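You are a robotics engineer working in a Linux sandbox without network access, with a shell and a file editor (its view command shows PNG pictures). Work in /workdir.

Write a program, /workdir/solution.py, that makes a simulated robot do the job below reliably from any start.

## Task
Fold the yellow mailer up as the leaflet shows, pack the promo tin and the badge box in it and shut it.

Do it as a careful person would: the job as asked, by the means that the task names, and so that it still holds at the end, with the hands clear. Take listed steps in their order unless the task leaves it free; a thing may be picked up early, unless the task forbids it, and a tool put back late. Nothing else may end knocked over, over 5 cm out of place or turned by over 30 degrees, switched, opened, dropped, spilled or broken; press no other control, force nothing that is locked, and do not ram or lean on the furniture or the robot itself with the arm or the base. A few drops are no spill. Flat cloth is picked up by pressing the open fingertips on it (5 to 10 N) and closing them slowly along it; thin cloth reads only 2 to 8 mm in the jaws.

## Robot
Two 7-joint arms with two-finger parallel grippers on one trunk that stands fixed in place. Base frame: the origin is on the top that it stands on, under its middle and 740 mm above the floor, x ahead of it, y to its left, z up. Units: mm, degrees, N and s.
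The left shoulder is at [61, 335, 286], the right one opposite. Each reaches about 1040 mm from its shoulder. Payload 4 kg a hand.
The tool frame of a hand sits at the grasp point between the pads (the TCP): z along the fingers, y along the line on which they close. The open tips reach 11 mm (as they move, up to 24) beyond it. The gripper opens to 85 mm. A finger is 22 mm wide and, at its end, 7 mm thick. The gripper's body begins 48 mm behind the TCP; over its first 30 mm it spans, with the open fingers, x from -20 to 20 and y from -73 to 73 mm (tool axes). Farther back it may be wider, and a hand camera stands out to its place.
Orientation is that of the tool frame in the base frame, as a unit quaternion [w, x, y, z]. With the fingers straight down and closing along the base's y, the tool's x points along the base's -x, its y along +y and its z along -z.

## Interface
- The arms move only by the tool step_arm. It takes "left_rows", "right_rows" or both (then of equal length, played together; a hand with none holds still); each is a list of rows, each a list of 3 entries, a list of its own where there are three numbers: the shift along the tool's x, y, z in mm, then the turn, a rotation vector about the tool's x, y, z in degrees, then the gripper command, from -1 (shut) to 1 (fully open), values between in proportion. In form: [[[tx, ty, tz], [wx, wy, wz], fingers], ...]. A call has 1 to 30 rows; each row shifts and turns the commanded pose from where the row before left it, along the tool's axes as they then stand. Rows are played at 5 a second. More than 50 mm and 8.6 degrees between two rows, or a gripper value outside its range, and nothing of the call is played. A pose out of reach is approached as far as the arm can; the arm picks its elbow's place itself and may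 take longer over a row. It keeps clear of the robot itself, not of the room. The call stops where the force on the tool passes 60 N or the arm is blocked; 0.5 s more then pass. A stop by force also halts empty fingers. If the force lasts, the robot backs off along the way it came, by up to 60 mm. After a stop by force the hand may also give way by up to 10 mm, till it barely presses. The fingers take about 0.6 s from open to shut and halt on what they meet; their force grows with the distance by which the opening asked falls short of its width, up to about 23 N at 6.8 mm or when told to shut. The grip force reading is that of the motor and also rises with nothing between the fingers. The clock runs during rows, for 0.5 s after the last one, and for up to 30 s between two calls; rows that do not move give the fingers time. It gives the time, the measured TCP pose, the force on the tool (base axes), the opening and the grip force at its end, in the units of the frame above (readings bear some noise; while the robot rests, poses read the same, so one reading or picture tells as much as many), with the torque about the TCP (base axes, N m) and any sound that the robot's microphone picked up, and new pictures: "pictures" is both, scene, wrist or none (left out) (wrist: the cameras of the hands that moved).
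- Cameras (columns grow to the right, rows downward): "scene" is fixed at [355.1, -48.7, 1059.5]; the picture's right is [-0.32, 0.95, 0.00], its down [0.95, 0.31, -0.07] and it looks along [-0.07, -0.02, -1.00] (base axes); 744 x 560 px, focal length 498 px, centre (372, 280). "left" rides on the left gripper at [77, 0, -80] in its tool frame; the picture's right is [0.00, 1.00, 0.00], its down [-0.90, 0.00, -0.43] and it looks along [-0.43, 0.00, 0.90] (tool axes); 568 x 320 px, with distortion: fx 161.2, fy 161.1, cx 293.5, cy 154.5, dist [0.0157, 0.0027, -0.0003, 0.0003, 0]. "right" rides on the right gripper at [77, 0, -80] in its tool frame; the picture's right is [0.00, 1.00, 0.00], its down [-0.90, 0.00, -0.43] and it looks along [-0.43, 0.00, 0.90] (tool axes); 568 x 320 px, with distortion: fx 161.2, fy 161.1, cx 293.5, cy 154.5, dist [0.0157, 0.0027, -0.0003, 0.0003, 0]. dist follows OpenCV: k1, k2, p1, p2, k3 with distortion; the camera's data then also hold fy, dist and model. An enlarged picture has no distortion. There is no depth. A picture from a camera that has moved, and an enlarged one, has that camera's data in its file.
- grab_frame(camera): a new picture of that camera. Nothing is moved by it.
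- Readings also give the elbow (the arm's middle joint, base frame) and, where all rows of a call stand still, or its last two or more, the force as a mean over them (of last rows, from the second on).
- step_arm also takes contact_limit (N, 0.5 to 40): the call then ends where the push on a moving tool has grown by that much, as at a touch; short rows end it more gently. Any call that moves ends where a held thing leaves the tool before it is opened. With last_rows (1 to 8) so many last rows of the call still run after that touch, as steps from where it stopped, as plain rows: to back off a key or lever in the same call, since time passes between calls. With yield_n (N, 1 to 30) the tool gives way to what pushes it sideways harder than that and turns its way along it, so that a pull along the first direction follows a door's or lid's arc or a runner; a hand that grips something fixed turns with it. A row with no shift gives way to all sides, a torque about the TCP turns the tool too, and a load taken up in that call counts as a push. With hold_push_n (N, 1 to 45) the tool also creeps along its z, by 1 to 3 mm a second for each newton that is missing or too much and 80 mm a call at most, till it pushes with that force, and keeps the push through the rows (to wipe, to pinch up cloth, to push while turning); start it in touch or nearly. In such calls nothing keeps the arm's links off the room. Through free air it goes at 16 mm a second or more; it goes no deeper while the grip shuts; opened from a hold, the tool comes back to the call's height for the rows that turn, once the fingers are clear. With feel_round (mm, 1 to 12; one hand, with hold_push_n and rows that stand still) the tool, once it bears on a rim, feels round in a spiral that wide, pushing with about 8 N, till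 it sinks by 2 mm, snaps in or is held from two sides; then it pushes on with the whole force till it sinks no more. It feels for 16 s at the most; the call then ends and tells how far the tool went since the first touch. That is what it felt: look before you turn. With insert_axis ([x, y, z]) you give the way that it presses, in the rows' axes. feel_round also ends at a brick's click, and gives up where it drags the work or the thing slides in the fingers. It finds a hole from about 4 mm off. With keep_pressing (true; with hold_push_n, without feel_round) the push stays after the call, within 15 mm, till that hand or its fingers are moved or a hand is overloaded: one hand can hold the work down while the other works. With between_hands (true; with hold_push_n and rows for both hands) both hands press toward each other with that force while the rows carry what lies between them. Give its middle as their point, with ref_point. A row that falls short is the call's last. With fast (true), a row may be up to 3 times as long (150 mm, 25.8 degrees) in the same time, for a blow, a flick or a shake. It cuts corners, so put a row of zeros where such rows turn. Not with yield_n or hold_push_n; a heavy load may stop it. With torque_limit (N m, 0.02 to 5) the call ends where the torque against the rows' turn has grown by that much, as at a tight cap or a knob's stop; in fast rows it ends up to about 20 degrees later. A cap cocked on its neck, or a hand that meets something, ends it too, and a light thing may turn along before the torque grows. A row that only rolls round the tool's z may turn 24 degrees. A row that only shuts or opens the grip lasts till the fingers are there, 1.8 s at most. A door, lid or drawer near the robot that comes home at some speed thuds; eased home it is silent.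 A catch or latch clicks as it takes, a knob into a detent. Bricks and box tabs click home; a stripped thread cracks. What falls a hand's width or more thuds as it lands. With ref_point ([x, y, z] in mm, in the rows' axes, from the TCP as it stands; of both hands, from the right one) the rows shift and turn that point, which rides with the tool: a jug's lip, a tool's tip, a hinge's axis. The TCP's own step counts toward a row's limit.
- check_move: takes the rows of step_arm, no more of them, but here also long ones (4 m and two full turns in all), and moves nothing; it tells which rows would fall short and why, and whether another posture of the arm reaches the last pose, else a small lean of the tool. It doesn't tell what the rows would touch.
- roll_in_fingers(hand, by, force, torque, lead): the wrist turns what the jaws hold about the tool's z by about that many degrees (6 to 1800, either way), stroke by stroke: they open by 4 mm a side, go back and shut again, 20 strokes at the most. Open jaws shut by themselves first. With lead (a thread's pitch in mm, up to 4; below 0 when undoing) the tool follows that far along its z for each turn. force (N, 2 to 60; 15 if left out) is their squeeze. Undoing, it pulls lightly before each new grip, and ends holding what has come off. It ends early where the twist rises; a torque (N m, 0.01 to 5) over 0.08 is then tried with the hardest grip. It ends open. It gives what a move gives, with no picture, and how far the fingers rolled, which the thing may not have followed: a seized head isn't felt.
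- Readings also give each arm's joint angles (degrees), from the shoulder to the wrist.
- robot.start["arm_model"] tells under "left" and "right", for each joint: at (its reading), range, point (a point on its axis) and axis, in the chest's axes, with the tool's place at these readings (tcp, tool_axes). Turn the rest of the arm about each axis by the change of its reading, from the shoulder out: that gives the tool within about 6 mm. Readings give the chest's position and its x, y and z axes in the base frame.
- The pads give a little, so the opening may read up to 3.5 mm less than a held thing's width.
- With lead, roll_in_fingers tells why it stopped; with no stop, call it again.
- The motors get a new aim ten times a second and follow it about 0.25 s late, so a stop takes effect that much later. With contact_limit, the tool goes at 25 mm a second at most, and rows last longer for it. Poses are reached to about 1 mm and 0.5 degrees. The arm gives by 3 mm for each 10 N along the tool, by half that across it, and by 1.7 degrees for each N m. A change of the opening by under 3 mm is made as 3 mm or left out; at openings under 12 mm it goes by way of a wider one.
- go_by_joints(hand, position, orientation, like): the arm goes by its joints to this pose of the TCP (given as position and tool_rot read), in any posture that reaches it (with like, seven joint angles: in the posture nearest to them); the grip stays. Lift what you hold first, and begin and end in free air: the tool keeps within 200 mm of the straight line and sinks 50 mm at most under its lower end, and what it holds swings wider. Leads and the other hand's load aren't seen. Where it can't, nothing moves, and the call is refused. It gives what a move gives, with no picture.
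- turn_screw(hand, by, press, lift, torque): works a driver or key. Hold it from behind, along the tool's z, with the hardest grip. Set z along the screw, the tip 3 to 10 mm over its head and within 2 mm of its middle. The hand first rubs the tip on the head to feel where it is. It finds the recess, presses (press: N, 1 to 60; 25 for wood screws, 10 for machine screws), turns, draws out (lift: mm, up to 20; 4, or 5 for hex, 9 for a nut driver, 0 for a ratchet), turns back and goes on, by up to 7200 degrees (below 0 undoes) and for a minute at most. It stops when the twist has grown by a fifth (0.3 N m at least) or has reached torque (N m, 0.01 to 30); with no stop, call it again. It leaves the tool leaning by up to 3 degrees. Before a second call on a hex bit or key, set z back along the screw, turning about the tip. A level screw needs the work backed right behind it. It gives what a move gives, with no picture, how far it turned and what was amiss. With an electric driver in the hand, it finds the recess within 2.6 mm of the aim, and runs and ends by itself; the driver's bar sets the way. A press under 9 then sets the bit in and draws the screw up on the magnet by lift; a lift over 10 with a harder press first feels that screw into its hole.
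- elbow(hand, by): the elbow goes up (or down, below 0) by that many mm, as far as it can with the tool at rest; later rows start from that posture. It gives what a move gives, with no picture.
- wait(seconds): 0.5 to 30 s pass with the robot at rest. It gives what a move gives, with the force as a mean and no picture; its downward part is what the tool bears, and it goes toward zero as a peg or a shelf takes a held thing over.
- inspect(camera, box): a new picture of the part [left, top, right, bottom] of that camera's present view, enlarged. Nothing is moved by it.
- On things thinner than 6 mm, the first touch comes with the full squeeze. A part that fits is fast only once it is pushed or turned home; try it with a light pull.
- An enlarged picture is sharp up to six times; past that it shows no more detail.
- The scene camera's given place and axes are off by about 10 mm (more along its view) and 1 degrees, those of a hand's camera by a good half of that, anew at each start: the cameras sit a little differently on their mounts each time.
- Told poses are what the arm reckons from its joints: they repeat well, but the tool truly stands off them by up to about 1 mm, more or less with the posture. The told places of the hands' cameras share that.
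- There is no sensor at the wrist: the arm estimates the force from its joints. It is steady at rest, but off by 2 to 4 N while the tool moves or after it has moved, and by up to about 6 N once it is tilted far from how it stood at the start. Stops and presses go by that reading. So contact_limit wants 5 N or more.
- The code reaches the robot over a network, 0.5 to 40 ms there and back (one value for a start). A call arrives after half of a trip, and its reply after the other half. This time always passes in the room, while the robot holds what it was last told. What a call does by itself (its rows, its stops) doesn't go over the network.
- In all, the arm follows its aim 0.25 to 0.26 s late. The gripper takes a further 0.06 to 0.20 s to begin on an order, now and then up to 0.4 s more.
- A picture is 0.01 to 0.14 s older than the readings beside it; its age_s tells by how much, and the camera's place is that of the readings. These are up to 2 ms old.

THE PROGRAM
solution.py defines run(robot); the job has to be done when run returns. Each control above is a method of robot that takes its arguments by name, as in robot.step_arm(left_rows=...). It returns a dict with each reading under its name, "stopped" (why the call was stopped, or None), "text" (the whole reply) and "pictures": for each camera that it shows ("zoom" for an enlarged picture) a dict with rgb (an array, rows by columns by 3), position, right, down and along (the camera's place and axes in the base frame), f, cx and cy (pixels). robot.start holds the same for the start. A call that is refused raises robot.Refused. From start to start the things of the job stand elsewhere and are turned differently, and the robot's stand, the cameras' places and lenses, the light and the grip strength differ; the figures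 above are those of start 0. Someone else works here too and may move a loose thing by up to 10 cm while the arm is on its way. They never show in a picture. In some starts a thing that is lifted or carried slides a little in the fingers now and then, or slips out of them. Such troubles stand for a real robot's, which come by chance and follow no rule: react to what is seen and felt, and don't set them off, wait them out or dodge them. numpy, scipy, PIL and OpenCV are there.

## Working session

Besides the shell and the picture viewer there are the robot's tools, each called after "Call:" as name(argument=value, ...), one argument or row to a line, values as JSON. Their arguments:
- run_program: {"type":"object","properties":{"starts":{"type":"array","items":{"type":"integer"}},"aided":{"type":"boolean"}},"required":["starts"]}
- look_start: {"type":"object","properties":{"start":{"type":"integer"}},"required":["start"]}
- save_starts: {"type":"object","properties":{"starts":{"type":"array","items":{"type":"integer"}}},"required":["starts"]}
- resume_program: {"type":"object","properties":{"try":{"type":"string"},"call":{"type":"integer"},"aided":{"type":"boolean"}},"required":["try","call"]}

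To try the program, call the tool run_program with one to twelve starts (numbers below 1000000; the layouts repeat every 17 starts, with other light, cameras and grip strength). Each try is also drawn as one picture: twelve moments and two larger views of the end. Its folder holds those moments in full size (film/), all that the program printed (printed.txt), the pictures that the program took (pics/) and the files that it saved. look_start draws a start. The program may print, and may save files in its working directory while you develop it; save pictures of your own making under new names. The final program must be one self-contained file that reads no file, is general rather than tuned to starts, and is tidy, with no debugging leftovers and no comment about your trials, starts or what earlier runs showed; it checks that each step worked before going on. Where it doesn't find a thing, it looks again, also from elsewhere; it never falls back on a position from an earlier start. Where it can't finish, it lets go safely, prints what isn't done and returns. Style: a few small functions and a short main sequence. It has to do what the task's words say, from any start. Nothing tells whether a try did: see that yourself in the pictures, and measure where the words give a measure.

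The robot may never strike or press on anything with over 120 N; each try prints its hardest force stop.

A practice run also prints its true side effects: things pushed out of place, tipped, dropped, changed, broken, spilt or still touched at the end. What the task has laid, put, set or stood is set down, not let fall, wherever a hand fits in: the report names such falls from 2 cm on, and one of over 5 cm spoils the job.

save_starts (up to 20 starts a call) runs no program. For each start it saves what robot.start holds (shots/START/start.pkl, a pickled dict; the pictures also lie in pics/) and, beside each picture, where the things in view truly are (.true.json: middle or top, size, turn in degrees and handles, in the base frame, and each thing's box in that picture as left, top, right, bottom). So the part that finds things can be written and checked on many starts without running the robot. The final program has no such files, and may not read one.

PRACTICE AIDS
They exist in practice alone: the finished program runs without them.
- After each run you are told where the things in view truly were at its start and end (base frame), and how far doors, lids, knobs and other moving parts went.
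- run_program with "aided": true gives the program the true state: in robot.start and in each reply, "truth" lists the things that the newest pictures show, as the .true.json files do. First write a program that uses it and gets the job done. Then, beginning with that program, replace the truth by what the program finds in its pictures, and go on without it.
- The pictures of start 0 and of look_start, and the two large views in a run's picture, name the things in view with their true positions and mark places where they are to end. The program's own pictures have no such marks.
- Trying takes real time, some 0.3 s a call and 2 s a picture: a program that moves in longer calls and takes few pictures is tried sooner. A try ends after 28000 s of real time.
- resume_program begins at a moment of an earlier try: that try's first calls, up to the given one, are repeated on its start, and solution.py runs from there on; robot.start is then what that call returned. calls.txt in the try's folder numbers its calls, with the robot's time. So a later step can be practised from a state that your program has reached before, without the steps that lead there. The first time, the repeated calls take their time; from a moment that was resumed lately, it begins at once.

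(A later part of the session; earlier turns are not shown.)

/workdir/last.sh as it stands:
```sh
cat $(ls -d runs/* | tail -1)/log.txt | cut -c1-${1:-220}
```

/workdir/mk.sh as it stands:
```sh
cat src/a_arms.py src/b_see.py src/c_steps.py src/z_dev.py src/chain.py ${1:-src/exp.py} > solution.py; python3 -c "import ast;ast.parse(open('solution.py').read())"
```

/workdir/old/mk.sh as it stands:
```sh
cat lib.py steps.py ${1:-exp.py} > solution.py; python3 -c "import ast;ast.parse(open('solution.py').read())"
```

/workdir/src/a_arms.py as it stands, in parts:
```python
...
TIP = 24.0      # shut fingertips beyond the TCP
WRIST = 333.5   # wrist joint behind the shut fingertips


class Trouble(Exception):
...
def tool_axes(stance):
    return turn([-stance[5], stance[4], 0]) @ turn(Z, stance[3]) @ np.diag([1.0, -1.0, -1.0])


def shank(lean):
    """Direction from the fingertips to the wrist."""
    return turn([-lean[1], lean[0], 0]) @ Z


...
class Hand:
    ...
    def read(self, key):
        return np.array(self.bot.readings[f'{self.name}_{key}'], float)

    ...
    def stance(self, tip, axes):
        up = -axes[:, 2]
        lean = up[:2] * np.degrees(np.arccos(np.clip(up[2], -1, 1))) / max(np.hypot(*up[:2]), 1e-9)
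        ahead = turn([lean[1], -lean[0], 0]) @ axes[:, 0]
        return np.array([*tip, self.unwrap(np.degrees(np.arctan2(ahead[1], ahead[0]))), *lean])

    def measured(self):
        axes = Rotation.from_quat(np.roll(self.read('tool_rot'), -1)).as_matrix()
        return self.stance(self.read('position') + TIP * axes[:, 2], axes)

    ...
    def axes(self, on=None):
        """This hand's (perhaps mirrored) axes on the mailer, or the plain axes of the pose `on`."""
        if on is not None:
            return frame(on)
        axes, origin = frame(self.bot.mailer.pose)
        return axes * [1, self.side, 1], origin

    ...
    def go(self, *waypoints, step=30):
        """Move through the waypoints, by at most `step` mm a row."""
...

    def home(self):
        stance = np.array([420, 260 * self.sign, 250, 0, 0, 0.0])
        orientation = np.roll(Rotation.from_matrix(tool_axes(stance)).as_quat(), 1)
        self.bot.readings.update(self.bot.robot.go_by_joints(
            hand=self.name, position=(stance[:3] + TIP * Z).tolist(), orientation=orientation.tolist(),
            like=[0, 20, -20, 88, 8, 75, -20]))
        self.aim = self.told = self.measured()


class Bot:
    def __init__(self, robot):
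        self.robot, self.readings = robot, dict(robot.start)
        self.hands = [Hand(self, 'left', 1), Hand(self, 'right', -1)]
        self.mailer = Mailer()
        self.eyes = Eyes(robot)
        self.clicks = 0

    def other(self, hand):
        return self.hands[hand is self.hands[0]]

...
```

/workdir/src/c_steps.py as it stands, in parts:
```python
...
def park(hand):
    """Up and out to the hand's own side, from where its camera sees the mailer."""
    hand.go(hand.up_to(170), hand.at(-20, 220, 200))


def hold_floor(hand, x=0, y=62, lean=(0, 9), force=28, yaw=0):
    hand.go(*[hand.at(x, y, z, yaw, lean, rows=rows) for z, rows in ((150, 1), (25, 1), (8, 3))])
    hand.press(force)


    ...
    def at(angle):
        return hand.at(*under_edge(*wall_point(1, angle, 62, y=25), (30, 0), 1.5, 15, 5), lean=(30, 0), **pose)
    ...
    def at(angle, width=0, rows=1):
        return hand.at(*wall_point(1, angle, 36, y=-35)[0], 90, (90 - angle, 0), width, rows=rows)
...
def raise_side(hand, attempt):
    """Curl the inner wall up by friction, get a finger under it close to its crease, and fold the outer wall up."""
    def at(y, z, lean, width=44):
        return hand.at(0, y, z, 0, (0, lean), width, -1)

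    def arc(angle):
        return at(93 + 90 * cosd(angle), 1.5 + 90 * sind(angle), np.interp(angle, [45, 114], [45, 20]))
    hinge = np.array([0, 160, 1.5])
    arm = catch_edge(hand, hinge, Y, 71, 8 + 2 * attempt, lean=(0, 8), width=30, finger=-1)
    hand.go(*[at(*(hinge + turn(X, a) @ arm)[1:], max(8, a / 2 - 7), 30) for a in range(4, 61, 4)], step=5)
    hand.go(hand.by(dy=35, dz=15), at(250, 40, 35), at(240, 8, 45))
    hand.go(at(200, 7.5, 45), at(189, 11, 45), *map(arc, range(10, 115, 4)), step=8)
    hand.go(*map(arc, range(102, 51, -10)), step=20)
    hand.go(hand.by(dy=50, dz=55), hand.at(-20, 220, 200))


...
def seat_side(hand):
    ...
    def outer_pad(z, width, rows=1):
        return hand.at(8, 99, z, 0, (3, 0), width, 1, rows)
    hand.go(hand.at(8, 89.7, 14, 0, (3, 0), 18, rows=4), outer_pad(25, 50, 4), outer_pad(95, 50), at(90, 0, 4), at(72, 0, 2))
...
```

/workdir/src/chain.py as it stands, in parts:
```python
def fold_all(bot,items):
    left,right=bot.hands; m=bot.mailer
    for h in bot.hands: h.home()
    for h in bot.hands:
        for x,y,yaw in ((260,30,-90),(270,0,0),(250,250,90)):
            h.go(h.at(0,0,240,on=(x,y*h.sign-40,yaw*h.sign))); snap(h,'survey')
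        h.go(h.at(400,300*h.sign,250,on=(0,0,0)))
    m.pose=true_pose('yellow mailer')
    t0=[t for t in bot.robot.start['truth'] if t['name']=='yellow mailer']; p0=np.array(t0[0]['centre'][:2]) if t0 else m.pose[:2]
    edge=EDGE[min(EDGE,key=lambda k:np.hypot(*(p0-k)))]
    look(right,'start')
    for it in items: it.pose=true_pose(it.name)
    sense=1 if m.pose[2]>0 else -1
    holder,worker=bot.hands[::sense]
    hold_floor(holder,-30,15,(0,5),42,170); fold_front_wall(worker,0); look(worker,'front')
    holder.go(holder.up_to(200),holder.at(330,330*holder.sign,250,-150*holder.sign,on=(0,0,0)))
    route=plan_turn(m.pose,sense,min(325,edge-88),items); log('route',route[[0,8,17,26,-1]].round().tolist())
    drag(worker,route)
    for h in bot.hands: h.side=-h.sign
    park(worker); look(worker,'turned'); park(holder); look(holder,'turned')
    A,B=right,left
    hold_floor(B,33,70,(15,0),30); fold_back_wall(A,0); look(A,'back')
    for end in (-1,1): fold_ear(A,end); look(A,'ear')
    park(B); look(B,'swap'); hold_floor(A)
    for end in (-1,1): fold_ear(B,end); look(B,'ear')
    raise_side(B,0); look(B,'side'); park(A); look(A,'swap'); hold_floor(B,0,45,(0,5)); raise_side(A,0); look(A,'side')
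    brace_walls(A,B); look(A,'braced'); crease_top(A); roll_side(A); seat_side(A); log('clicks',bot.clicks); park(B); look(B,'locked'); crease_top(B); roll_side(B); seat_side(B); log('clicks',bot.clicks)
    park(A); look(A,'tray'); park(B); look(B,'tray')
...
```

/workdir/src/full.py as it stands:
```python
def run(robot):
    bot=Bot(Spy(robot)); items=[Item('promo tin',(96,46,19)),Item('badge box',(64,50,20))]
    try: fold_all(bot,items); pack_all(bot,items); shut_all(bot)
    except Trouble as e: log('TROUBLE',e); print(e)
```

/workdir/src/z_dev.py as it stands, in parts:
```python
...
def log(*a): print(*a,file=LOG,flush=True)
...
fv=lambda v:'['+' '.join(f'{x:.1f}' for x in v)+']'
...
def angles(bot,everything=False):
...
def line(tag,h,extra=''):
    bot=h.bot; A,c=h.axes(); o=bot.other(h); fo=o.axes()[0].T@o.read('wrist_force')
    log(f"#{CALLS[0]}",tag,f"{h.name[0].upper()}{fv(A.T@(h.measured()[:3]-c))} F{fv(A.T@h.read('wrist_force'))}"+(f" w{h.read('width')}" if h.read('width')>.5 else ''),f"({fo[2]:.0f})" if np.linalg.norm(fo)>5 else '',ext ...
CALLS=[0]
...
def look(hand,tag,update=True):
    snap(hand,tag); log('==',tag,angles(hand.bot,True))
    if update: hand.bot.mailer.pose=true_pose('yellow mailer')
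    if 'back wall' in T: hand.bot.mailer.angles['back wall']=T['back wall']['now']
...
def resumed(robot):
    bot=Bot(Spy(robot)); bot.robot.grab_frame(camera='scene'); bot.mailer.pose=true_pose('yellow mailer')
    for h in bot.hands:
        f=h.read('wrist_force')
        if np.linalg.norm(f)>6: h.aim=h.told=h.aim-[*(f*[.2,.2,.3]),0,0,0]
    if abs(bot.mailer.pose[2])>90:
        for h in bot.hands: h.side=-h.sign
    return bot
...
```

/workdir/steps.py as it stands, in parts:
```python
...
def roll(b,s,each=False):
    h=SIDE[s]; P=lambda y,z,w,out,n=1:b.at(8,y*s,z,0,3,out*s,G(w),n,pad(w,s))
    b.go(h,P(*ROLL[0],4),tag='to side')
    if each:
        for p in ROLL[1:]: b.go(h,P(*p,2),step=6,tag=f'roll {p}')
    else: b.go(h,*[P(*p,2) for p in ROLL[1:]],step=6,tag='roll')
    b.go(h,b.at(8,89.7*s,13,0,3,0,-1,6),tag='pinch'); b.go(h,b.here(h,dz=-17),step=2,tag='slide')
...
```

```bash
cd /workdir && for s in 17 30; do echo == $s; grep -n -A60 "brace_walls+4" runs/050_start$s/log.txt | cut -d- -f2- | cut -c1-190 | head -50; done; echo; grep -n JUMP runs/050*/log.txt; tail -12 runs/050_start28/log.txt | cut -c1-400
```

```text
== 17
1.4 -1.0] w64.0 (25)  
#130 brace_walls+5 R[59.3 50.1 33.0] F[3.4 -0.3 7.4] w2.9 (25)  fw=91
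#131 brace_walls+12 L[0.9 48.3 129.5] F[-0.2 1.0 0.7] (8)  M[-3,-2,2|0|0]
#133 brace_walls+13 L[-64.0 94.9 71.9] F[-0.3 0.6 0.4] w17.9 (6)  M[-3,-2,2|0|0]
#137 brace_walls+15 L[-66.3 94.5 66.0] F[-0.0 1.2 11.8] w18.2 (7) bear True M[-3,-2,2|0|0]
#138 brace_walls+17 L[-8.8 92.0 53.7] F[0.8 0.6 5.7] w17.9 (4)  lbe=86 rbe=85 M[-3,-2,2|0|0]
#139 brace_walls+19 L[-4.8 91.4 50.9] F[-0.5 -0.8 9.8] w17.9 (2)  M[-3,-2,2|0|0]
#142 brace_walls+20 L[-3.8 90.9 49.9] F[0.9 0.6 21.5] w19.2 (2) bear True rbe=88 M[-2,-2,2|0|0]
#143 brace_walls+21 R[58.5 49.9 170.6] F[0.1 -0.2 -2.3] w24.0 (20)  bw=92 lid=-3 M[-2,-2,2|0|0]
#145 park+2 R[-19.8 220.1 199.9] F[1.1 -2.1 0.6] (19)  lbe=89 M[-2,-1,2|0|0]
#146 brace_walls+27 L[-4.5 90.8 49.0] F[-0.5 0.2 16.9] w19.2   M[-2,-1,2|0|0]
#147 brace_walls+27 L[-3.8 91.1 49.2] F[-0.7 -0.6 13.0] w18.9   M[-2,-1,2|0|0]
#148 brace_walls+27 L[-3.1 92.0 49.1] F[-0.9 -0.0 9.5] w18.2   M[-2,-2,3|0|1]
#149 brace_walls+27 L[-3.0 92.2 49.2] F[-0.6 -0.0 8.3] w18.2   M[-2,-2,3|0|1]
#150 brace_walls+27 L[-3.1 92.4 49.7] F[-1.1 -0.2 6.4] w17.9   M[-2,-2,2|0|1]
#151 brace_walls+27 L[-4.0 92.5 51.1] F[-1.0 1.0 5.3] w17.9   M[-2,-2,2|0|0]
#152 brace_walls+27 L[-3.7 92.3 52.0] F[-1.1 1.1 4.7] w17.9   bw=88 fw=88 M[-2,-2,2|0|0]
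#153 brace_walls+27 L[-3.8 92.2 53.6] F[-1.2 0.5 4.6] w17.9   bw=84 M[-2,-2,2|0|0]
#154 brace_walls+27 L[-3.9 92.3 53.6] F[-1.2 -0.4 5.1] w17.9   M[-2,-2,2|0|0]
#155 brace_walls+27 L[-3.9 92.3 53.1] F[-0.3 -0.5 7.1] w17.9   M[-2,-2,2|0|0]
#156 brace_walls+27 L[-3.5 92.1 52.1] F[-0.2 -0.8 8.0] w17.9   M[-2,-2,2|0|0]
#157 brace_walls+27 L[-3.9 92.4 51.1] F[0.2 -0.2 8.9] w17.9   M[-2,-2,2|0|0]
#158 brace_walls+27 L[-3.4 92.5 50.1] F[-0.2 -0.5 9.8] w18.2   bw=87 M[-2,-2,2|0|0]
== braced bw=87 fw=90 lbe=89 lfe=87 liw=20 low=48 riw=22 M[-2,-2,2|0|0]
#160 crease_top+4 R[8.0 164.8 58.3] F[1.9 -1.0 -1.9] (9)  rbe=84
#161 crease_top+5 R[8.3 77.8 70.9] F[3.2 1.8 6.6] (9)  rbe=90 rfe=90 riw=41 row=90 rwt=50
#162 crease_top+6 R[8.4 76.3 74.9] F[0.6 0.3 0.8] (9)  riw=26 row=88 rwt=53
#163 crease_top+7 R[8.5 180.5 90.1] F[2.1 -3.2 -1.6] (9)  riw=22 row=50 rwt=42
#164 roll_side+4 R[8.4 208.6 62.8] F[-0.1 -2.1 1.2] w70.4 (9)  
   ! stopped in row 16 (right hand): the held thing left the tool; the commanded pose is now the measured one 
#167 roll_side+5 R[8.5 90.2 15.7] F[0.7 -1.7 0.6] w10.2 (8)  riw=100 row=90 rwt=79
#168 roll_side+9 R[8.4 90.5 15.6] F[0.9 -0.2 -0.8] w9.6 (7)  
   !  heard: click, click
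#169 roll_side+10 R[7.5 90.2 11.6] F[5.3 5.1 36.0] w9.6 (7)  
   JUMP yellow mailer [334.0, 6.0, 2.0] -89.0 -> [336.0, -22.0, 2.0] -85.0
#170 seat_side+6 R[6.8 89.6 71.4] F[0.4 -1.0 -0.3]   lbe=84 lfe=83 low=35 riw=98 M[-1,29,2|3|0]
#178 seat_side+8 R[7.1 89.9 48.6] F[-0.1 -0.2 0.8]  bear False M[-1,29,2|3|0]
TROUBLE the right hand found nothing to press on
== 30
89:#131 brace_walls+4 R[78.2 48.7 25.6] F[1.1 2.3 0.5] w64.4 (27)  
#132 brace_walls+5 R[58.3 49.9 31.2] F[4.2 1.5 4.1] w3.2 (26)  fw=90
#133 brace_walls+12 L[1.3 50.0 130.3] F[-0.6 -1.0 -1.9] (5)  M[-3,0,2|0|0]
#135 brace_walls+13 L[-65.7 94.0 73.0] F[0.0 -0.4 -2.4] w18.0 (6)  M[-3,0,2|0|0]
#141 brace_walls+15 L[-68.2 94.0 65.6] F[-1.3 0.5 9.7] w18.4 (6) bear True bw=35 M[-3,0,2|0|0]
#142 brace_walls+17 L[-9.5 91.3 54.5] F[-1.6 0.7 2.8] w18.0 (8)  lbe=86 M[-3,0,2|0|0]
#143 brace_walls+19 L[-4.7 90.4 51.1] F[-1.4 1.0 6.2] w18.0 (6)  rbe=87 M[-3,0,2|0|0]
#149 brace_walls+20 L[-3.5 88.3 48.9] F[-0.5 1.5 18.7] w19.1  bear True lbe=90 lfe=89 M[-2,0,2|0|0]
#150 brace_walls+21 R[57.9 49.2 169.7] F[-1.1 2.7 1.1] w24.1 (18)  bw=92 lid=-3 M[-2,0,2|-1|0]
#152 park+2 R[-19.8 219.0 199.5] F[1.0 0.3 0.0] (17)  M[-2,0,2|-1|0]
#153 brace_walls+27 L[-4.3 88.1 48.4] F[-1.7 0.5 14.0] w19.1   M[-2,0,2|-1|0]
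#154 brace_walls+27 L[-3.7 88.0 48.7] F[-1.6 0.1 11.7] w18.7   M[-2,0,2|-1|0]
#155 brace_walls+27 L[-3.2 88.4 48.8] F[-2.5 -1.2 9.5] w18.4   M[-2,0,2|-1|0]
#156 brace_walls+27 L[-3.0 88.9 48.9] F[-1.5 -0.6 7.3] w18.4   M[-2,0,2|-1|0]
#157 brace_walls+27 L[-2.7 89.3 49.4] F[-2.4 0.7 4.5] w18.4   M[-2,0,2|-1|0]
#158 brace_walls+27 L[-2.9 89.3 49.7] F[-2.6 0.8 4.3] w18.4   M[-2,0,2|-1|0]
#159 brace_walls+27 L[-3.2 89.3 51.1] F[-2.3 0.2 3.1] w18.4   bw=88 M[-2,0,2|-1|0]
#160 brace_walls+27 L[-3.3 89.6 52.7] F[-2.1 1.0 2.7] w18.0   bw=85 fw=86 M[-2,0,2|-1|0]
#161 brace_walls+27 L[-3.5 89.3 52.6] F[-1.1 0.7 5.3] w18.0   M[-2,0,2|-1|0]
#162 brace_walls+27 L[-3.5 89.3 52.6] F[-1.0 0.8 5.0] w18.0   M[-2,0,2|-1|0]
#163 brace_walls+27 L[-3.2 89.2 51.7] F[0.5 0.5 6.6] w18.0   M[-2,0,2|-1|0]
#164 brace_walls+27 L[-3.1 89.3 51.0] F[0.5 -0.1 7.4] w18.0   M[-2,0,2|-1|0]
#165 brace_walls+27 L[-3.1 89.0 50.2] F[0.7 0.0 7.1] w18.4   M[-2,0,2|-1|0]
== braced bw=87 fw=89 lbe=90 lfe=88 liw=13 low=48 lwt=8 riw=22 M[-2,0,2|-1|0]
#167 crease_top+4 R[7.3 165.4 57.9] F[-0.1 2.4 1.2] (7)  rbe=84
#168 crease_top+5 R[7.4 77.4 70.3] F[0.6 3.6 7.9] (7)  lbe=93 lfe=91 rbe=90 rfe=90 riw=42 row=90 rwt=50 M[-0,-3,2|0|0]
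#169 crease_top+6 R[7.4 76.4 73.9] F[1.4 1.2 0.6] (7)  riw=27 row=87 rwt=55 M[-0,-3,2|0|0]
#170 crease_top+7 R[8.7 179.7 89.6] F[-0.5 1.5 -0.4] (7)  riw=23 row=50 rwt=43 M[-0,-3,2|0|0]
#171 roll_side+4 R[7.8 208.7 62.3] F[0.7 1.5 0.3] w70.6 (7)  M[-0,-3,2|0|0]
#173 roll_side+5 R[7.0 88.1 17.3] F[-0.0 -0.8 4.8] w12.2 (7)  lbe=90 riw=107 row=90 rwt=70
#174 roll_side+9 R[7.1 90.0 16.9] F[0.2 1.2 4.7] w9.4 (7)  lfe=88 riw=110
   !  heard: click, click
#175 roll_side+10 R[6.1 89.8 9.1] F[3.6 3.5 34.9] w9.7 (6)  riw=99 rwt=82
   JUMP yellow mailer [339.0, -46.0, 2.0] -89.0 -> [340.0, -71.0, 2.0] -88.0
#176 seat_side+6 R[7.0 89.1 71.2] F[1.1 1.9 1.1]   lbe=83 lfe=85 low=36 M[-2,25,2|1|0]
#184 seat_side+8 R[5.8 88.8 47.4] F[0.1 1.9 1.7]  bear False M[-2,25,2|1|0]
TROUBLE the right hand found nothing to press on

runs/050_start17/log.txt:26:   JUMP yellow mailer [260.0, -50.0, 2.0] 75.0 -> [325.0, -86.0, 3.0] -43.0
runs/050_start17/log.txt:27:   JUMP yellow mailer [325.0, -86.0, 3.0] -43.0 -> [326.0, 4.0, 3.0] -90.0
runs/050_start17/log.txt:123:   JUMP yellow mailer [334.0, 6.0, 2.0] -89.0 -> [336.0, -22.0, 2.0] -85.0
runs/050_start25/log.txt:26:   JUMP yellow mailer [291.0, -100.0, 2.0] 115.0 -> [317.0, -21.0, 2.0] -133.0
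runs/050_start25/log.txt:119:   JUMP yellow mailer [334.0, -8.0, 2.0] -87.0 -> [335.0, -31.0, 2.0] -87.0
runs/050_start28/log.txt:26:   JUMP yellow mailer [209.0, -89.0, 2.0] 119.0 -> [266.0, -17.0, 2.0] -155.0
runs/050_start28/log.txt:27:   JUMP yellow mailer [266.0, -17.0, 2.0] -155.0 -> [268.0, -62.0, 2.0] -90.0
runs/050_start28/log.txt:72:   JUMP promo tin [250.0, 265.0, 10.0] 152.0 -> [253.0, 230.0, 10.0] 151.0
runs/050_start30/log.txt:26:   JUMP yellow mailer [234.0, -38.0, 2.0] 54.0 -> [326.0, -107.0, 2.0] -54.0
runs/050_start30/log.txt:27:   JUMP yellow mailer [326.0, -107.0, 2.0] -54.0 -> [327.0, -47.0, 2.0] -90.0
runs/050_start30/log.txt:122:   JUMP yellow mailer [339.0, -46.0, 2.0] -89.0 -> [340.0, -71.0, 2.0] -88.0
#158 brace_walls+27 L[-2.2 89.7 49.3] F[-0.3 -0.6 7.3] w19.2   
#159 brace_walls+27 L[-2.3 89.7 49.7] F[-0.2 -0.3 7.1] w18.0   lid=-2
#160 brace_walls+27 L[-1.7 90.2 50.9] F[-0.7 0.6 6.8] w17.6   
#161 brace_walls+27 L[-1.5 90.4 52.3] F[0.6 0.8 5.2] w17.6   bw=88 fw=88
#162 brace_walls+27 L[-1.7 90.5 52.3] F[0.8 -0.1 5.6] w17.6   
#163 brace_walls+27 L[-2.2 90.4 51.6] F[0.2 -0.1 6.9] w17.6   
#164 brace_walls+27 L[-2.9 90.1 50.4] F[-0.8 0.5 7.8] w18.0   
#165 brace_walls+27 L[-2.9 89.8 49.8] F[-0.0 0.3 9.9] w18.0   bw=90
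== braced bw=90 fw=90 lbe=87 lfe=87 liw=19 low=47 lwt=2 rfe=88
   !  right hand out of reach, approached as far as the arm can: row 1 (row 1: joint 7 at its end (1 is at the shoulder); short by 8.0 mm and 5.0 degrees)
#167 crease_top+4 R[-19.8 218.3 199.0] F[-0.9 1.3 -0.7] (9) TROUBLE 
TROUBLE the right hand did not get there: out of reach
```

```bash
cd /workdir && ls runs/050_start28; head -c 600 runs/050_start28/calls.txt; echo; cat kin.py; python3 - <<'E'
import pickle
s=pickle.load(open('shots/0/start.pkl','rb'))
for j in s['arm_model']['right']['joints'] if 'joints' in s['arm_model']['right'] else s['arm_model']['right'].items(): print(j)
E
sed -n 66,74p runs/050_start28/log.txt
```

```text
calls.txt
film
film.png
log.txt
pics
printed.txt
shots.pkl
solution.py
1 8.6 s go_by_joints
2 15.5 s go_by_joints
3 19.0 s step_arm
4 19.0 s grab_frame
5 22.6 s step_arm
6 22.6 s grab_frame
7 26.1 s step_arm
8 26.1 s grab_frame
9 29.6 s step_arm
10 33.1 s step_arm
11 33.1 s grab_frame
12 36.7 s step_arm
13 36.7 s grab_frame
14 40.2 s step_arm
15 40.2 s grab_frame
16 43.7 s step_arm
17 43.8 s grab_frame
18 50.3 s step_arm
19 51.8 s step_arm
20 53.1 s step_arm
21 54.0 s step_arm
22 54.9 s step_arm
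23 55.8 s step_arm
24 59.9 s step_arm
25 60.8 s step_arm
26 61.7 s step_arm
27 62.6 s step_arm
28 63.5 s step_arm
29 64.6 s step_arm
30 65.5 s step_arm
31 66.5 s step_arm
import pickle,numpy as np
from scipy.spatial.transform import Rotation as Rot
S=pickle.load(open('/workdir/shots/0/start.pkl','rb')); AM=S['arm_model']; CH=np.array(S['chest position'])
LIM=np.array(AM['left']['range'])
def rodr(a,t):
    K=np.array([[0,-a[2],a[1]],[a[2],0,-a[0]],[-a[1],a[0],0]]); return np.eye(3)+np.sin(t)*K+(1-np.cos(t))*K@K
def fk(h,q):
    m=AM[h]; R=np.eye(3); t=np.zeros(3); P=[];A=[]
    for i in range(7):
        a=np.array(m['axis'][i]); a/=np.linalg.norm(a); p=np.array(m['point'][i])
        P.append(R@p+t+CH); A.append(R@a)
        Q=rodr(a,np.radians(q[i]-m['at'][i])); t=R@(p-Q@p)+t; R=R@Q
    return R@m['tcp']+t+CH,R@np.array(m['tool_axes']).T,np.array(P),np.array(A)
def ik(h,p,R,q0,iters=60):
    q=np.array(q0,float)
    for it in range(iters):
        p1,R1,P,A=fk(h,q)
        e=np.r_[(p-p1)/300,Rot.from_matrix(R@R1.T).as_rotvec()]
        if np.linalg.norm(e)<1e-3 and it>2: break
        J=np.vstack([np.cross(A,p1-P).T/300,A.T]); free=np.ones(7)
        for _ in range(3):
            Jf=J*free; dq=np.degrees(Jf.T@np.linalg.solve(Jf@Jf.T+1e-4*np.eye(6),e))
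            bad=((q+dq<LIM[:,0]+1)|(q+dq>LIM[:,1]-1))&(free>0)
            if not bad.any(): break
            free[bad]=0
        q=np.clip(q+dq*min(1,12/np.abs(dq).max().clip(1e-9)),LIM[:,0]+1,LIM[:,1]-1)
    p1,R1,P,A=fk(h,q)
    return q,np.linalg.norm(p-p1)+np.degrees(np.linalg.norm(Rot.from_matrix(R@R1.T).as_rotvec())),P
QH=[-9,12,-24,100.7,5.3,68.7,-16.6]
if __name__=='__main__':
    from lib import *
    for h,sg in (('left',1),('right',-1)):
        print(h,[v.round(1) for v in fk(h,QH)[:2]][0])
    for tip in ([430,-110,-10],[300,-100,10]):
      for az in (0,-30,-60,-90,-120,180,90,45):
        o=[]
        for l in (30,45,60,75,90):
            q,e,P=ik('right',*topose([*tip,az if az!=180 else 0,l*cosd(az),l*sind(az)]),QH,200); o.append(f"{l}:{'ok' if e<1 else '--'} j6={q[5]:.0f} ez={P[3][2]:.0f}")
        print(tip,az,o)
('at', [23.94, 32.53, 52.08, 83.16, -25.9, 76.74, -150.47])
('range', [[-175.0, 175.0], [-126.0, 126.0], [-175.0, 175.0], [2.0, 145.0], [-175.0, 175.0], [-117.0, 117.0], [-175.0, 175.0]])
('point', [[60.0, -330.0, -128.3], [62.2, -334.9, 0.0], [168.2, -294.8, 177.4], [273.9, -243.6, 352.1], [452.6, -338.6, 301.9], [542.3, -389.4, 277.8], [542.8, -389.2, 110.3]])
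('axis', [[0.0, 0.0, 1.0], [-0.4059, 0.9139, 0.0], [-0.4915, -0.2183, -0.8431], [0.3585, 0.8316, -0.4243], [-0.8465, 0.4811, 0.2278], [0.4944, 0.8693, 0.0012], [-0.0019, -0.0002, 1.0]])
('slides', [False, False, False, False, False, False, False])
('tcp', [543.0, -389.2, -31.7])
('tool_axes', [[-1.0, 0.0017, -0.0019], [0.0017, 1.0, 0.0002], [0.0019, 0.0002, -1.0]])
== ear bw=38 fw=49 lbe=83 lfe=87 rbe=82 rfe=88
#91 raise_side+8 L[0.4 216.0 4.4] F[0.3 0.9 2.6] w30.0 (29)  
#94 raise_side+8 L[0.1 216.0 1.9] F[0.4 0.8 6.4] w30.0 (29) bear True 
#100 raise_side+8 L[0.6 208.1 1.5] F[-0.8 9.1 6.6] w31.6 (29) bear True 
#101 raise_side+9 L[0.9 181.2 58.1] F[0.9 6.8 7.2] w31.2 (29)  liw=45 lwt=11
#102 raise_side+10 L[0.1 222.7 23.6] F[-0.8 -0.5 1.5] w43.6 (29)  liw=17 lwt=0
   JUMP promo tin [250.0, 265.0, 10.0] 152.0 -> [253.0, 230.0, 10.0] 151.0
#104 raise_side+11 L[-0.2 35.2 88.8] F[0.9 1.1 1.6] w44.0 (29)  lbe=109 lfe=114 liw=29 low=105 lwt=8
#105 raise_side+12 L[0.1 130.7 85.9] F[0.4 0.4 -0.9] w44.0 (29)  lbe=83 lfe=87 liw=19 low=50 lwt=2
```

```bash
cd /workdir && python3 - <<'E'
p='src/c_steps.py'; s=open(p).read()
s=s.replace("return hand.at(8, 99, z, 0, (3, 0), width, 1, rows)","return hand.at(8, 99, z, 0, (3, 0), width, -1, rows)")
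s=s.replace("at(250, 40, 35), at(240, 8, 45))","at(250, 40, 35), at(238, 8, 37))").replace("hand.go(at(200, 7.5, 45), at(189, 11, 45)","hand.go(at(200, 7.5, 42), at(189, 11, 45)")
open(p,'w').write(s)
p='src/z_dev.py'; s=open(p).read()
s=s.replace("extra,angles(bot))","extra,angles(bot),f\"J7={J[6]:.0f} e{fv(h.read('elbow'))}\" if abs(J[6])>155 or h.read('elbow')[2]<450 else '')").replace("    bot=h.bot; A,c=h.axes(); o=bot.other(h);","    J=h.read('joint angles'); bot=h.bot; A,c=h.axes(); o=bot.other(h);")
open(p,'w').write(s)
E
cat > src/exp.py <<'E'
def run(robot):
    bot=resumed(robot); B,A=bot.hands; A.width=0
    hold_floor(B,0,45,(0,5)) if 0 else 0
    def J(): log('   ',fv(A.read('joint angles')),fv(A.read('elbow')))
    J()
    for w in [A.at(-20,200,200,-20),A.at(8,215,170,-20,(3,28)),A.at(8,200,100,-10,(3,28)),A.at(8,200,100,0,(3,28)),A.at(-20,220,200),A.at(8,215,170,0,(3,28))]:
        try: A.go(w)
        except Trouble as e: log(e)
        J()
    for by in (-60,-60):
        r=robot.elbow(hand='right',by=by); bot.readings.update(r); log(r['text'][:200]); J()
        try: A.go(A.at(-20,220,200)); J(); A.go(A.at(8,215,170,0,(3,28)))
        except Trouble as e: log(e)
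        J()
E
sh mk.sh
```

```text
(no output)
```

Call:
resume_program(
  try="050_start28",
  call=166,
  aided=true,
)

```text
start 28: the program ran to its end; ended at 357 s after 13 calls; force stops 0; side effects: mailer left front ear is still touched; mailer left back ear is still touched; mailer left dust is still touched; picture: runs/051_start28/film.png
truly, at the start (base frame, mm): yellow mailer middle [212.0, -87.0, 2.0], turned 120.0 degrees; promo tin middle [250.0, 265.0, 10.0], turned 152.0 degrees; yellow mailer inside top [209.0, -89.0, 3.0], turned 120.0 degrees; badge box middle [204.0, -335.0, 10.0], turned -37.0 degrees; yellow mailer left front ear middle [348.0, -143.0, 2.0], turned to -0.0 degrees (shut 90.0, open 0.0); yellow mailer left inner wall middle [309.0, -255.0, 2.0], turned to 0.0 degrees (shut 90.0, open 0.0); yellow mailer front wall middle [291.0, -42.0, 2.0], turned to 0.0 degrees (shut 90.0, open 0.0); yellow mailer left wall top middle [292.0, -226.0, 2.0], turned to 0.0 degrees (shut 90.0, open 0.0)
truly, at the end (base frame, mm): yellow mailer middle [278.0, -58.0, 2.0], turned -87.0 degrees; promo tin middle [253.0, 230.0, 10.0], turned 151.0 degrees; yellow mailer inside top [282.0, -58.0, 3.0], turned -87.0 degrees; badge box middle [204.0, -335.0, 10.0], turned -37.0 degrees; yellow mailer left wall top middle [270.0, 80.0, 50.0], turned to 2.2 degrees (shut 90.0, open 0.0); yellow mailer left back ear middle [305.0, 35.0, 32.0], turned to 86.9 degrees (shut 90.0, open 0.0); yellow mailer left outer wall middle [272.0, 56.0, 25.0], turned to 47.1 degrees (shut 90.0, open 0.0); yellow mailer left front ear middle [240.0, 31.0, 31.0], turned to 87.1 degrees (shut 90.0, open 0.0); yellow mailer left inner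 wall middle [270.0, 94.0, 82.0], turned to 19.1 degrees (shut 90.0, open 0.0); yellow mailer left lid wing middle [333.0, 50.0, 123.0], turned to -1.5 degrees (shut 90.0, open 0.0); yellow mailer back wall middle [337.0, -55.0, 33.0], turned to 90.3 degrees (shut 90.0, open 0.0); yellow mailer front wall middle [219.0, -61.0, 33.0], turned to 90.6 degrees (shut 90.0, open 0.0); yellow mailer lid middle [338.0, -55.0, 122.0], turned to -1.9 degrees (shut 90.0, open 0.0); yellow mailer right lid wing middle [344.0, -160.0, 123.0], turned to -0.4 degrees (shut 90.0, open 0.0); yellow mailer tuck flap middle [340.0, -55.0, 207.0], turned to 0.4 degrees (shut 90.0, open 0.0); yellow mailer right inner wall middle [288.0, -252.0, 2.0], turned to 0.0 degrees (shut 90.0, open 0.0)
truly, parts that move: yellow mailer left front ear turns from 90 (shut) to 0 (open) degrees: -0 at the start, -0 to 170.6 on the way, 87.1 at the end; yellow mailer left inner wall turns from 90 (shut) to 0 (open) degrees: 0 at the start, 0 to 44.9 on the way, 19.1 at the end; yellow mailer front wall turns from 90 (shut) to 0 (open) degrees: 0 at the start, 0 to 113.5 on the way, 90.6 at the end; yellow mailer left wall top turns from 90 (shut) to 0 (open) degrees: 0 at the start, 0 to 11.3 on the way, 2.2 at the end; yellow mailer right front ear turns from 90 (shut) to 0 (open) degrees: -0 at the start, -2.3 to 172 on the way, 88.3 at the end; yellow mailer right inner wall turns from 90 (shut) to 0 (open) degrees: 0 at the start, 0 to 0 on the way, 0 at the end; yellow mailer right wall top turns from 90 (shut) to 0 (open) degrees: 0 at the start, 0 to 0 on the way, -0 at the end; yellow mailer left outer wall turns from 90 (shut) to 0 (open) degrees: -0 at the start, -0.1 to 104.9 on the way, 47.1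 at the end
```

```bash
cd /workdir && sh last.sh 260
```

```text
    [-123.0 -0.5 -130.4 123.2 -0.3 56.3 175.5] [50.9 -313.9 706.9]
#2 run+6 R[-19.9 199.7 199.7] F[0.2 1.0 -1.0] (9)  bw=90 fw=90 lbe=87 lfe=87 liw=19 low=47 rfe=88 
    [-118.9 -0.8 -130.1 122.9 -0.8 56.5 151.9] [51.0 -312.9 705.9]
#3 run+6 R[8.6 214.2 169.4] F[-1.0 -0.4 -1.0] (9)   J7=176 e[45.9 -498.1 671.1]
    [-90.9 24.5 -82.7 134.3 -5.7 45.3 175.5] [45.9 -498.1 671.1]
#4 run+6 R[8.2 199.4 99.5] F[-0.7 0.3 -0.1] (9)   J7=165 e[129.1 -573.9 622.0]
    [-72.1 37.9 -70.5 141.2 14.6 27.4 165.3] [129.1 -573.9 622.0]
#5 run+6 R[7.6 200.1 99.8] F[-0.5 0.2 -1.8] (9)   J7=162 e[128.0 -601.8 599.8]
    [-73.9 42.5 -76.1 140.9 25.5 29.6 162.5] [128.0 -601.8 599.8]
#6 run+6 R[-19.8 219.6 199.7] F[0.7 0.8 -2.5] (9)   
    [-68.7 15.9 -93.2 123.0 18.4 59.0 148.5] [88.0 -435.9 692.1]
#7 run+6 R[8.3 214.8 170.2] F[-1.6 1.0 -1.7] (9)   
    [-87.7 46.9 -100.7 134.2 25.1 49.4 154.0] [59.0 -633.0 577.9]
t: 349.8
left_position: [274.9, 36.1, 73.2]
left_tool_rot: [0.096, 0.684, 0.722, -0.027]
left_wrist_force: [0.2, -0.1, 8.8]
left_moment: [0.28, 0.34, -0.02]
left_width: 18.0
left_finger_force: 0.0
lef
    [-83.2 57.1 -107.9 134.2 36.0 56.3 137.6] [88.2 -679.0 519.2]
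#8 run+11 R[-19.8 220.0 200.1] F[-0.2 0.6 -1.4] (9)   
    [-62.1 31.0 -101.7 123.0 32.9 67.3 127.5] [147.0 -522.9 650.1]
#9 run+11 R[8.2 214.3 170.1] F[-2.0 1.1 -1.4] (9)   
    [-83.1 57.5 -108.2 134.3 36.3 56.4 137.0] [89.0 -680.9 517.1]
t: 354.1
left_position: [274.9, 36.2, 73.2]
left_tool_rot: [0.096, 0.684, 0.722, -0.027]
left_wrist_force: [0.2, -0.2, 8.6]
left_moment: [0.29, 0.34, -0.01]
left_width: 18.0
left_finger_force: 0.0
lef
    [-78.3 66.2 -114.7 134.4 43.2 64.2 124.8] [123.1 -707.1 461.0]
#10 run+11 R[-20.6 219.6 200.3] F[0.5 0.4 -1.8] (9)   
    [-56.8 40.0 -106.6 122.9 39.6 74.6 116.1] [194.0 -559.8 611.9]
#11 run+11 R[8.1 213.8 170.0] F[-1.2 0.7 -1.9] (9)   
    [-78.4 66.2 -114.7 134.5 43.2 63.9 125.0] [122.8 -708.0 461.0]
```

```bash
cd /workdir && python3 - <<'E'
p='src/a_arms.py'; s=open(p).read()
old=s[s.index("    def home(self):"):s.index("class Bot:")]
s=s.replace(old,'''    def settle(self, stance, posture):
        """Go to a stance in free air, in the posture that is nearest to these joint angles."""
        orientation = np.roll(Rotation.from_matrix(tool_axes(stance)).as_quat(), 1)
        self.bot.readings.update(self.bot.robot.go_by_joints(
            hand=self.name, position=(stance[:3] + TIP * shank(stance[4:])).tolist(), orientation=orientation.tolist(),
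            like=posture))
        self.aim = self.told = self.measured()


''')
s=s.replace("WRIST = 333.5   # wrist joint behind the shut fingertips\n","""WRIST = 333.5   # wrist joint behind the shut fingertips
ELBOW_UP, ELBOW_OUT = [0, 20, -20, 88, 8, 75, -20], [-45, 28, -80, 112, 30, 72, 120]  # postures of either arm
""")
open(p,'w').write(s)
p='src/chain.py'; s=open(p).read()
s=s.replace("for h in bot.hands: h.home()","for h in bot.hands: h.settle(h.at(420,260*h.sign,250,on=(0,0,0))[0],ELBOW_UP)")
s=s.replace("park(worker); look(worker,'turned'); park(holder); look(holder,'turned')","for h in (worker,holder): h.go(h.at(-20,220,220,-40)); h.settle(h.at(-20,220,220)[0],ELBOW_OUT); park(h); look(h,'turned')")
open(p,'w').write(s)
E
sh mk.sh src/full.py
```

```text
(no output)
```

Call:
run_program(
  starts=[21,23,28,32],
  aided=true,
)

```text
start 21: the program ran to its end; ended at 699 s after 322 calls; force stops 0; side effects: none; picture: runs/052_start21/film.png
truly, at the start (base frame, mm): yellow mailer middle [285.0, -117.0, 2.0], turned 117.0 degrees; promo tin middle [145.0, 207.0, 10.0], turned -63.0 degrees; yellow mailer inside top [281.0, -119.0, 3.0], turned 117.0 degrees; badge box middle [228.0, -387.0, 10.0], turned -40.0 degrees; yellow mailer left inner wall middle [373.0, -290.0, 2.0], turned to 0.0 degrees (shut 90.0, open 0.0); yellow mailer left wall top middle [358.0, -260.0, 2.0], turned to 0.0 degrees (shut 90.0, open 0.0); yellow mailer left outer wall middle [342.0, -229.0, 2.0], turned to -0.0 degrees (shut 90.0, open 0.0); yellow mailer left back ear middle [258.0, -261.0, 2.0], turned to 0.0 degrees (shut 90.0, open 0.0); yellow mailer left front ear middle [417.0, -180.0, 2.0], turned to -0.0 degrees (shut 90.0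, open 0.0); yellow mailer front wall middle [365.0, -76.0, 2.0], turned to 0.0 degrees (shut 90.0, open 0.0); yellow mailer right front ear middle [311.0, 27.0, 2.0], turned to -0.0 degrees (shut 90.0, open 0.0); yellow mailer left lid wing middle [172.0, -293.0, 2.0], turned to 0.0 degrees (shut 90.0, open 0.0); yellow mailer right outer wall middle [228.0, -6.0, 2.0], turned to -0.0 degrees (shut 90.0, open 0.0); yellow mailer back wall middle [204.0, -159.0, 2.0], turned to -0.0 degrees (shut 90.0, open 0.0)
truly, at the end (base frame, mm): yellow mailer left wall top middle [334.0, 73.0, 64.0], turned to 93.9 degrees (shut 90.0, open 0.0); yellow mailer right wall top middle [338.0, -107.0, 64.0], turned to 93.1 degrees (shut 90.0, open 0.0); yellow mailer left outer wall middle [334.0, 76.0, 33.0], turned to 89.6 degrees (shut 90.0, open 0.0); yellow mailer right outer wall middle [338.0, -111.0, 33.0], turned to 89.6 degrees (shut 90.0, open 0.0); yellow mailer left lid wing middle [335.0, 64.0, 39.0], turned to 93.0 degrees (shut 90.0, open 0.0); yellow mailer left inner wall middle [334.0, 69.0, 33.0], turned to 85.4 degrees (shut 90.0, open 0.0); yellow mailer right lid wing middle [339.0, -99.0, 39.0], turned to 91.4 degrees (shut 90.0, open 0.0); yellow mailer right inner wall middle [338.0, -103.0, 33.0], turned to 86.2 degrees (shut 90.0, open 0.0); yellow mailer left front ear middle [301.0, 72.0, 32.0], turned to 89.5 degrees (shut 90.0, open 0.0); yellow mailer lid middle [336.0, -17.0, 62.0], turned to 91.1 degrees (shut 90.0, open 0.0); yellow mailer back wall middle [394.0, -16.0, 33.0], turned to 91.1 degrees (shut 90.0, open 0.0); green patch lead middle [293.0, 390.0, 3.0]; yellow mailer tuck flap middle [280.0, -19.0, 32.0], turned to 88.5 degrees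 (shut 90.0, open 0.0); yellow mailer front wall middle [277.0, -19.0, 33.0], turned to 89.2 degrees (shut 90.0, open 0.0); green patch plug middle [184.0, 369.0, 7.0], turned 90.0 degrees; green patch plug middle [184.0, 411.0, 7.0], turned 90.0 degrees
truly, parts that move: yellow mailer left inner wall turns from 90 (shut) to 0 (open) degrees: 0 at the start, 0 to 105.8 on the way, 85.4 at the end; yellow mailer left wall top turns from 90 (shut) to 0 (open) degrees: 0 at the start, 0 to 94.1 on the way, 93.9 at the end; yellow mailer left outer wall turns from 90 (shut) to 0 (open) degrees: -0 at the start, -0.1 to 105.1 on the way, 89.6 at the end; yellow mailer left back ear turns from 90 (shut) to 0 (open) degrees: 0 at the start, 0 to 164 on the way, 89.5 at the end; yellow mailer left front ear turns from 90 (shut) to 0 (open) degrees: -0 at the start, -0 to 171.6 on the way, 89.5 at the end; yellow mailer front wall turns from 90 (shut) to 0 (open) degrees: 0 at the start, 0 to 113.6 on the way, 89.2 at the end; yellow mailer right front ear turns from 90 (shut) to 0 (open) degrees: -0 at the start, -0 to 172 on the way, 89.5 at the end; yellow mailer left lid wing turns from 90 (shut) to 0 (open) degrees: 0 at the start, -1.5 to 172 on the way, 93 at the end

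start 23: the program ran to its end; ended at 456 s after 215 calls; force stops 0; side effects: promo tin is still touched; picture: runs/052_start23/film.png
truly, at the start (base frame, mm): yellow mailer middle [228.0, -3.0, 2.0], turned 60.0 degrees; promo tin middle [242.0, 349.0, 10.0], turned 56.0 degrees; yellow mailer inside top [224.0, -1.0, 3.0], turned 60.0 degrees; badge box middle [252.0, -270.0, 10.0], turned -103.0 degrees; yellow mailer front wall middle [306.0, -48.0, 2.0], turned to 0.0 degrees (shut 90.0, open 0.0); yellow mailer left front ear middle [248.0, -148.0, 2.0], turned to -0.0 degrees (shut 90.0, open 0.0); yellow mailer right front ear middle [363.0, 54.0, 2.0], turned to -0.0 degrees (shut 90.0, open 0.0); yellow mailer right inner wall middle [324.0, 166.0, 2.0], turned to 0.0 degrees (shut 90.0, open 0.0); yellow mailer right wall top middle [307.0, 136.0, 2.0], turned to 0.0 degrees (shut 90.0, open 0.0); yellow mailer right outer wall middle [290.0, 106.0, 2.0], turned to -0.0 degrees (shut 90.0, open 0.0); yellow mailer left outer wall middle [166.0, -111.0, 2.0], turned to -0.0 degrees (shut 90.0, open 0.0); yellow mailer right back ear middle [208.0, 142.0, 2.0], turned to 0.0 degrees (shut 90.0, open 0.0); yellow mailer left wall top middle [149.0, -142.0, 2.0], turned to 0.0 degrees (shut 90.0, open 0.0); yellow mailer left inner wall middle [132.0, -171.0, 2.0], turned to 0.0 degrees (shut 90.0, open 0.0); yellow mailer back wall middle [149.0, 42.0, 2.0], turned to -0.0 degrees (shut 90.0, open 0.0); green patch lead middle [243.0, 440.0, 3.0]
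truly, at the end (base frame, mm): yellow mailer middle [288.0, 44.0, 2.0], turned -88.0 degrees; promo tin middle [258.0, 212.0, 58.0], turned -87.0 degrees; yellow mailer inside top [292.0, 44.0, 3.0], turned -88.0 degrees; badge box middle [252.0, -270.0, 10.0], turned -103.0 degrees; yellow mailer left wall top middle [286.0, 135.0, 64.0], turned to 92.9 degrees (shut 90.0, open 0.0); yellow mailer left front ear middle [253.0, 134.0, 31.0], turned to 89.5 degrees (shut 90.0, open 0.0); yellow mailer left outer wall middle [286.0, 138.0, 33.0], turned to 89.6 degrees (shut 90.0, open 0.0); yellow mailer left inner wall middle [286.0, 131.0, 33.0], turned to 86.5 degrees (shut 90.0, open 0.0); yellow mailer left back ear middle [318.0, 135.0, 32.0], turned to 89.5 degrees (shut 90.0, open 0.0); yellow mailer left lid wing middle [345.0, 151.0, 123.0], turned to -1.4 degrees (shut 90.0, open 0.0); yellow mailer right lid wing middle [351.0, -59.0, 123.0], turned to -0.4 degrees (shut 90.0, open 0.0); yellow mailer front wall middle [229.0, 43.0, 33.0], turned to 90.6 degrees (shut 90.0, open 0.0); yellow mailer back wall middle [347.0, 46.0, 33.0], turned to 90.4 degrees (shut 90.0, open 0.0); yellow mailer lid middle [348.0, 46.0, 122.0], turned to -1.3 degrees (shut 90.0, open 0.0); yellow mailer right wall top middle [290.0, -46.0, 64.0], turned to 93.4 degrees (shut 90.0, open 0.0); yellow mailer tuck flap middle [349.0, 46.0, 207.0], turned to 0.4 degrees (shut 90.0, open 0.0)
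truly, parts that move: yellow mailer front wall turns from 90 (shut) to 0 (open) degrees: 0 at the start, 0 to 114.6 on the way, 90.6 at the end; yellow mailer left front ear turns from 90 (shut) to 0 (open) degrees: -0 at the start, -1.3 to 171.8 on the way, 89.5 at the end; yellow mailer right front ear turns from 90 (shut) to 0 (open) degrees: -0 at the start, -0 to 172 on the way, 89.5 at the end; yellow mailer right inner wall turns from 90 (shut) to 0 (open) degrees: 0 at the start, 0 to 109.4 on the way, 86 at the end; yellow mailer right wall top turns from 90 (shut) to 0 (open) degrees: 0 at the start, 0 to 94.1 on the way, 93.4 at the end; yellow mailer right outer wall turns from 90 (shut) to 0 (open) degrees: -0 at the start, -0.1 to 106 on the way, 89.6 at the end; yellow mailer left outer wall turns from 90 (shut) to 0 (open) degrees: -0 at the start, -0 to 107.1 on the way, 89.6 at the end; yellow mailer right back ear turns from 90 (shut) to 0 (open) degrees: 0 at the start, 0 to 162.4 on the way, 89.5 at the end
the left hand did not get there: out of reach

start 28: the program ran to its end; ended at 349 s after 172 calls; force stops 0; side effects: mailer left front ear is still touched; mailer left back ear is still touched; mailer left dust is still touched; picture: runs/052_start28/film.png
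truly, at the start (base frame, mm): yellow mailer middle [212.0, -87.0, 2.0], turned 120.0 degrees; promo tin middle [250.0, 265.0, 10.0], turned 152.0 degrees; yellow mailer inside top [209.0, -89.0, 3.0], turned 120.0 degrees; badge box middle [204.0, -335.0, 10.0], turned -37.0 degrees; yellow mailer left front ear middle [348.0, -143.0, 2.0], turned to -0.0 degrees (shut 90.0, open 0.0); yellow mailer left inner wall middle [309.0, -255.0, 2.0], turned to 0.0 degrees (shut 90.0, open 0.0); yellow mailer front wall middle [291.0, -42.0, 2.0], turned to 0.0 degrees (shut 90.0, open 0.0); yellow mailer left wall top middle [292.0, -226.0, 2.0], turned to 0.0 degrees (shut 90.0, open 0.0)
truly, at the end (base frame, mm): yellow mailer middle [276.0, -59.0, 2.0], turned -87.0 degrees; promo tin middle [250.0, 265.0, 10.0], turned 152.0 degrees; yellow mailer inside top [280.0, -59.0, 3.0], turned -87.0 degrees; badge box middle [204.0, -335.0, 10.0], turned -37.0 degrees; yellow mailer left back ear middle [304.0, 34.0, 32.0], turned to 86.5 degrees (shut 90.0, open 0.0); yellow mailer left outer wall middle [270.0, 57.0, 23.0], turned to 42.3 degrees (shut 90.0, open 0.0); yellow mailer left wall top middle [268.0, 83.0, 46.0], turned to 1.2 degrees (shut 90.0, open 0.0); yellow mailer left front ear middle [239.0, 30.0, 31.0], turned to 87.1 degrees (shut 90.0, open 0.0); yellow mailer left inner wall middle [267.0, 99.0, 77.0], turned to 21.4 degrees (shut 90.0, open 0.0); yellow mailer left lid wing middle [333.0, 49.0, 123.0], turned to -1.8 degrees (shut 90.0, open 0.0); yellow mailer back wall middle [335.0, -56.0, 33.0], turned to 90.1 degrees (shut 90.0, open 0.0); yellow mailer front wall middle [218.0, -63.0, 33.0], turned to 91.0 degrees (shut 90.0, open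 0.0); yellow mailer lid middle [338.0, -56.0, 122.0], turned to -3.2 degrees (shut 90.0, open 0.0); yellow mailer right lid wing middle [345.0, -161.0, 123.0], turned to -0.4 degrees (shut 90.0, open 0.0); yellow mailer tuck flap middle [343.0, -55.0, 207.0], turned to 0.4 degrees (shut 90.0, open 0.0); yellow mailer right front ear middle [250.0, -152.0, 31.0], turned to 88.1 degrees (shut 90.0, open 0.0)
truly, parts that move: yellow mailer left front ear turns from 90 (shut) to 0 (open) degrees: -0 at the start, -0 to 170.5 on the way, 87.1 at the end; yellow mailer left inner wall turns from 90 (shut) to 0 (open) degrees: 0 at the start, 0 to 49.5 on the way, 21.4 at the end; yellow mailer front wall turns from 90 (shut) to 0 (open) degrees: 0 at the start, 0 to 113.7 on the way, 91 at the end; yellow mailer left wall top turns from 90 (shut) to 0 (open) degrees: 0 at the start, -0.4 to 8.3 on the way, 1.2 at the end; yellow mailer right front ear turns from 90 (shut) to 0 (open) degrees: -0 at the start, -1.5 to 172 on the way, 88.1 at the end; yellow mailer right inner wall turns from 90 (shut) to 0 (open) degrees: 0 at the start, 0 to 0 on the way, 0 at the end; yellow mailer right wall top turns from 90 (shut) to 0 (open) degrees: 0 at the start, 0 to 0 on the way, -0 at the end; yellow mailer left outer wall turns from 90 (shut) to 0 (open) degrees: -0 at the start, -0.1 to 103.7 on the way, 42.3 at the end
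the right hand did not get there: out of reach

start 32: the program ran to its end; ended at 137 s after 62 calls; force stops 0; side effects: mailer on the floor; picture: runs/052_start32/film.png
truly, at the start (base frame, mm): yellow mailer middle [190.0, -41.0, 2.0], turned 70.0 degrees; promo tin middle [229.0, 286.0, 10.0], turned 167.0 degrees; yellow mailer inside top [186.0, -40.0, 3.0], turned 70.0 degrees; badge box middle [256.0, -267.0, 10.0], turned 95.0 degrees; yellow mailer right front ear middle [314.0, 37.0, 2.0], turned to -0.0 degrees (shut 90.0, open 0.0); yellow mailer right inner wall middle [258.0, 141.0, 2.0], turned to 0.0 degrees (shut 90.0, open 0.0); yellow mailer right wall top middle [246.0, 109.0, 2.0], turned to 0.0 degrees (shut 90.0, open 0.0); yellow mailer left front ear middle [233.0, -181.0, 2.0], turned to -0.0 degrees (shut 90.0, open 0.0); yellow mailer right outer wall middle [234.0, 76.0, 2.0], turned to -0.0 degrees (shut 90.0, open 0.0); yellow mailer front wall middle [275.0, -73.0, 2.0], turned to 0.0 degrees (shut 90.0, open 0.0); green patch lead middle [243.0, 440.0, 3.0]; yellow mailer right back ear middle [147.0, 99.0, 2.0], turned to 0.0 degrees (shut 90.0, open 0.0)
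truly, at the end (base frame, mm): yellow mailer middle [738.0, 6.0, -707.0], turned -99.0 degrees; promo tin middle [229.0, 286.0, 10.0], turned 167.0 degrees; yellow mailer inside top [734.0, 7.0, -709.0], turned -99.0 degrees; badge box middle [256.0, -267.0, 10.0], turned 95.0 degrees
truly, parts that move: yellow mailer right front ear turns from 90 (shut) to 0 (open) degrees: -0 at the start, -0 to -0 on the way, -0 at the end; yellow mailer right inner wall turns from 90 (shut) to 0 (open) degrees: 0 at the start, 0 to 0 on the way, -0 at the end; yellow mailer right wall top turns from 90 (shut) to 0 (open) degrees: 0 at the start, 0 to 0 on the way, -0 at the end; yellow mailer left front ear turns from 90 (shut) to 0 (open) degrees: -0 at the start, -0 to -0 on the way, 0 at the end; yellow mailer right outer wall turns from 90 (shut) to 0 (open) degrees: -0 at the start, -0 to 0.1 on the way, 0 at the end; yellow mailer front wall turns from 90 (shut) to 0 (open) degrees: 0 at the start, 0 to 112.5 on the way, 55.1 at the end; yellow mailer right back ear turns from 90 (shut) to 0 (open) degrees: 0 at the start, 0 to 0.1 on the way, 0.1 at the end; yellow mailer left outer wall turns from 90 (shut) to 0 (open) degrees: -0 at the start, -0 to 0.7 on the way, 0.1 at the end
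the left hand found nothing to press on
```

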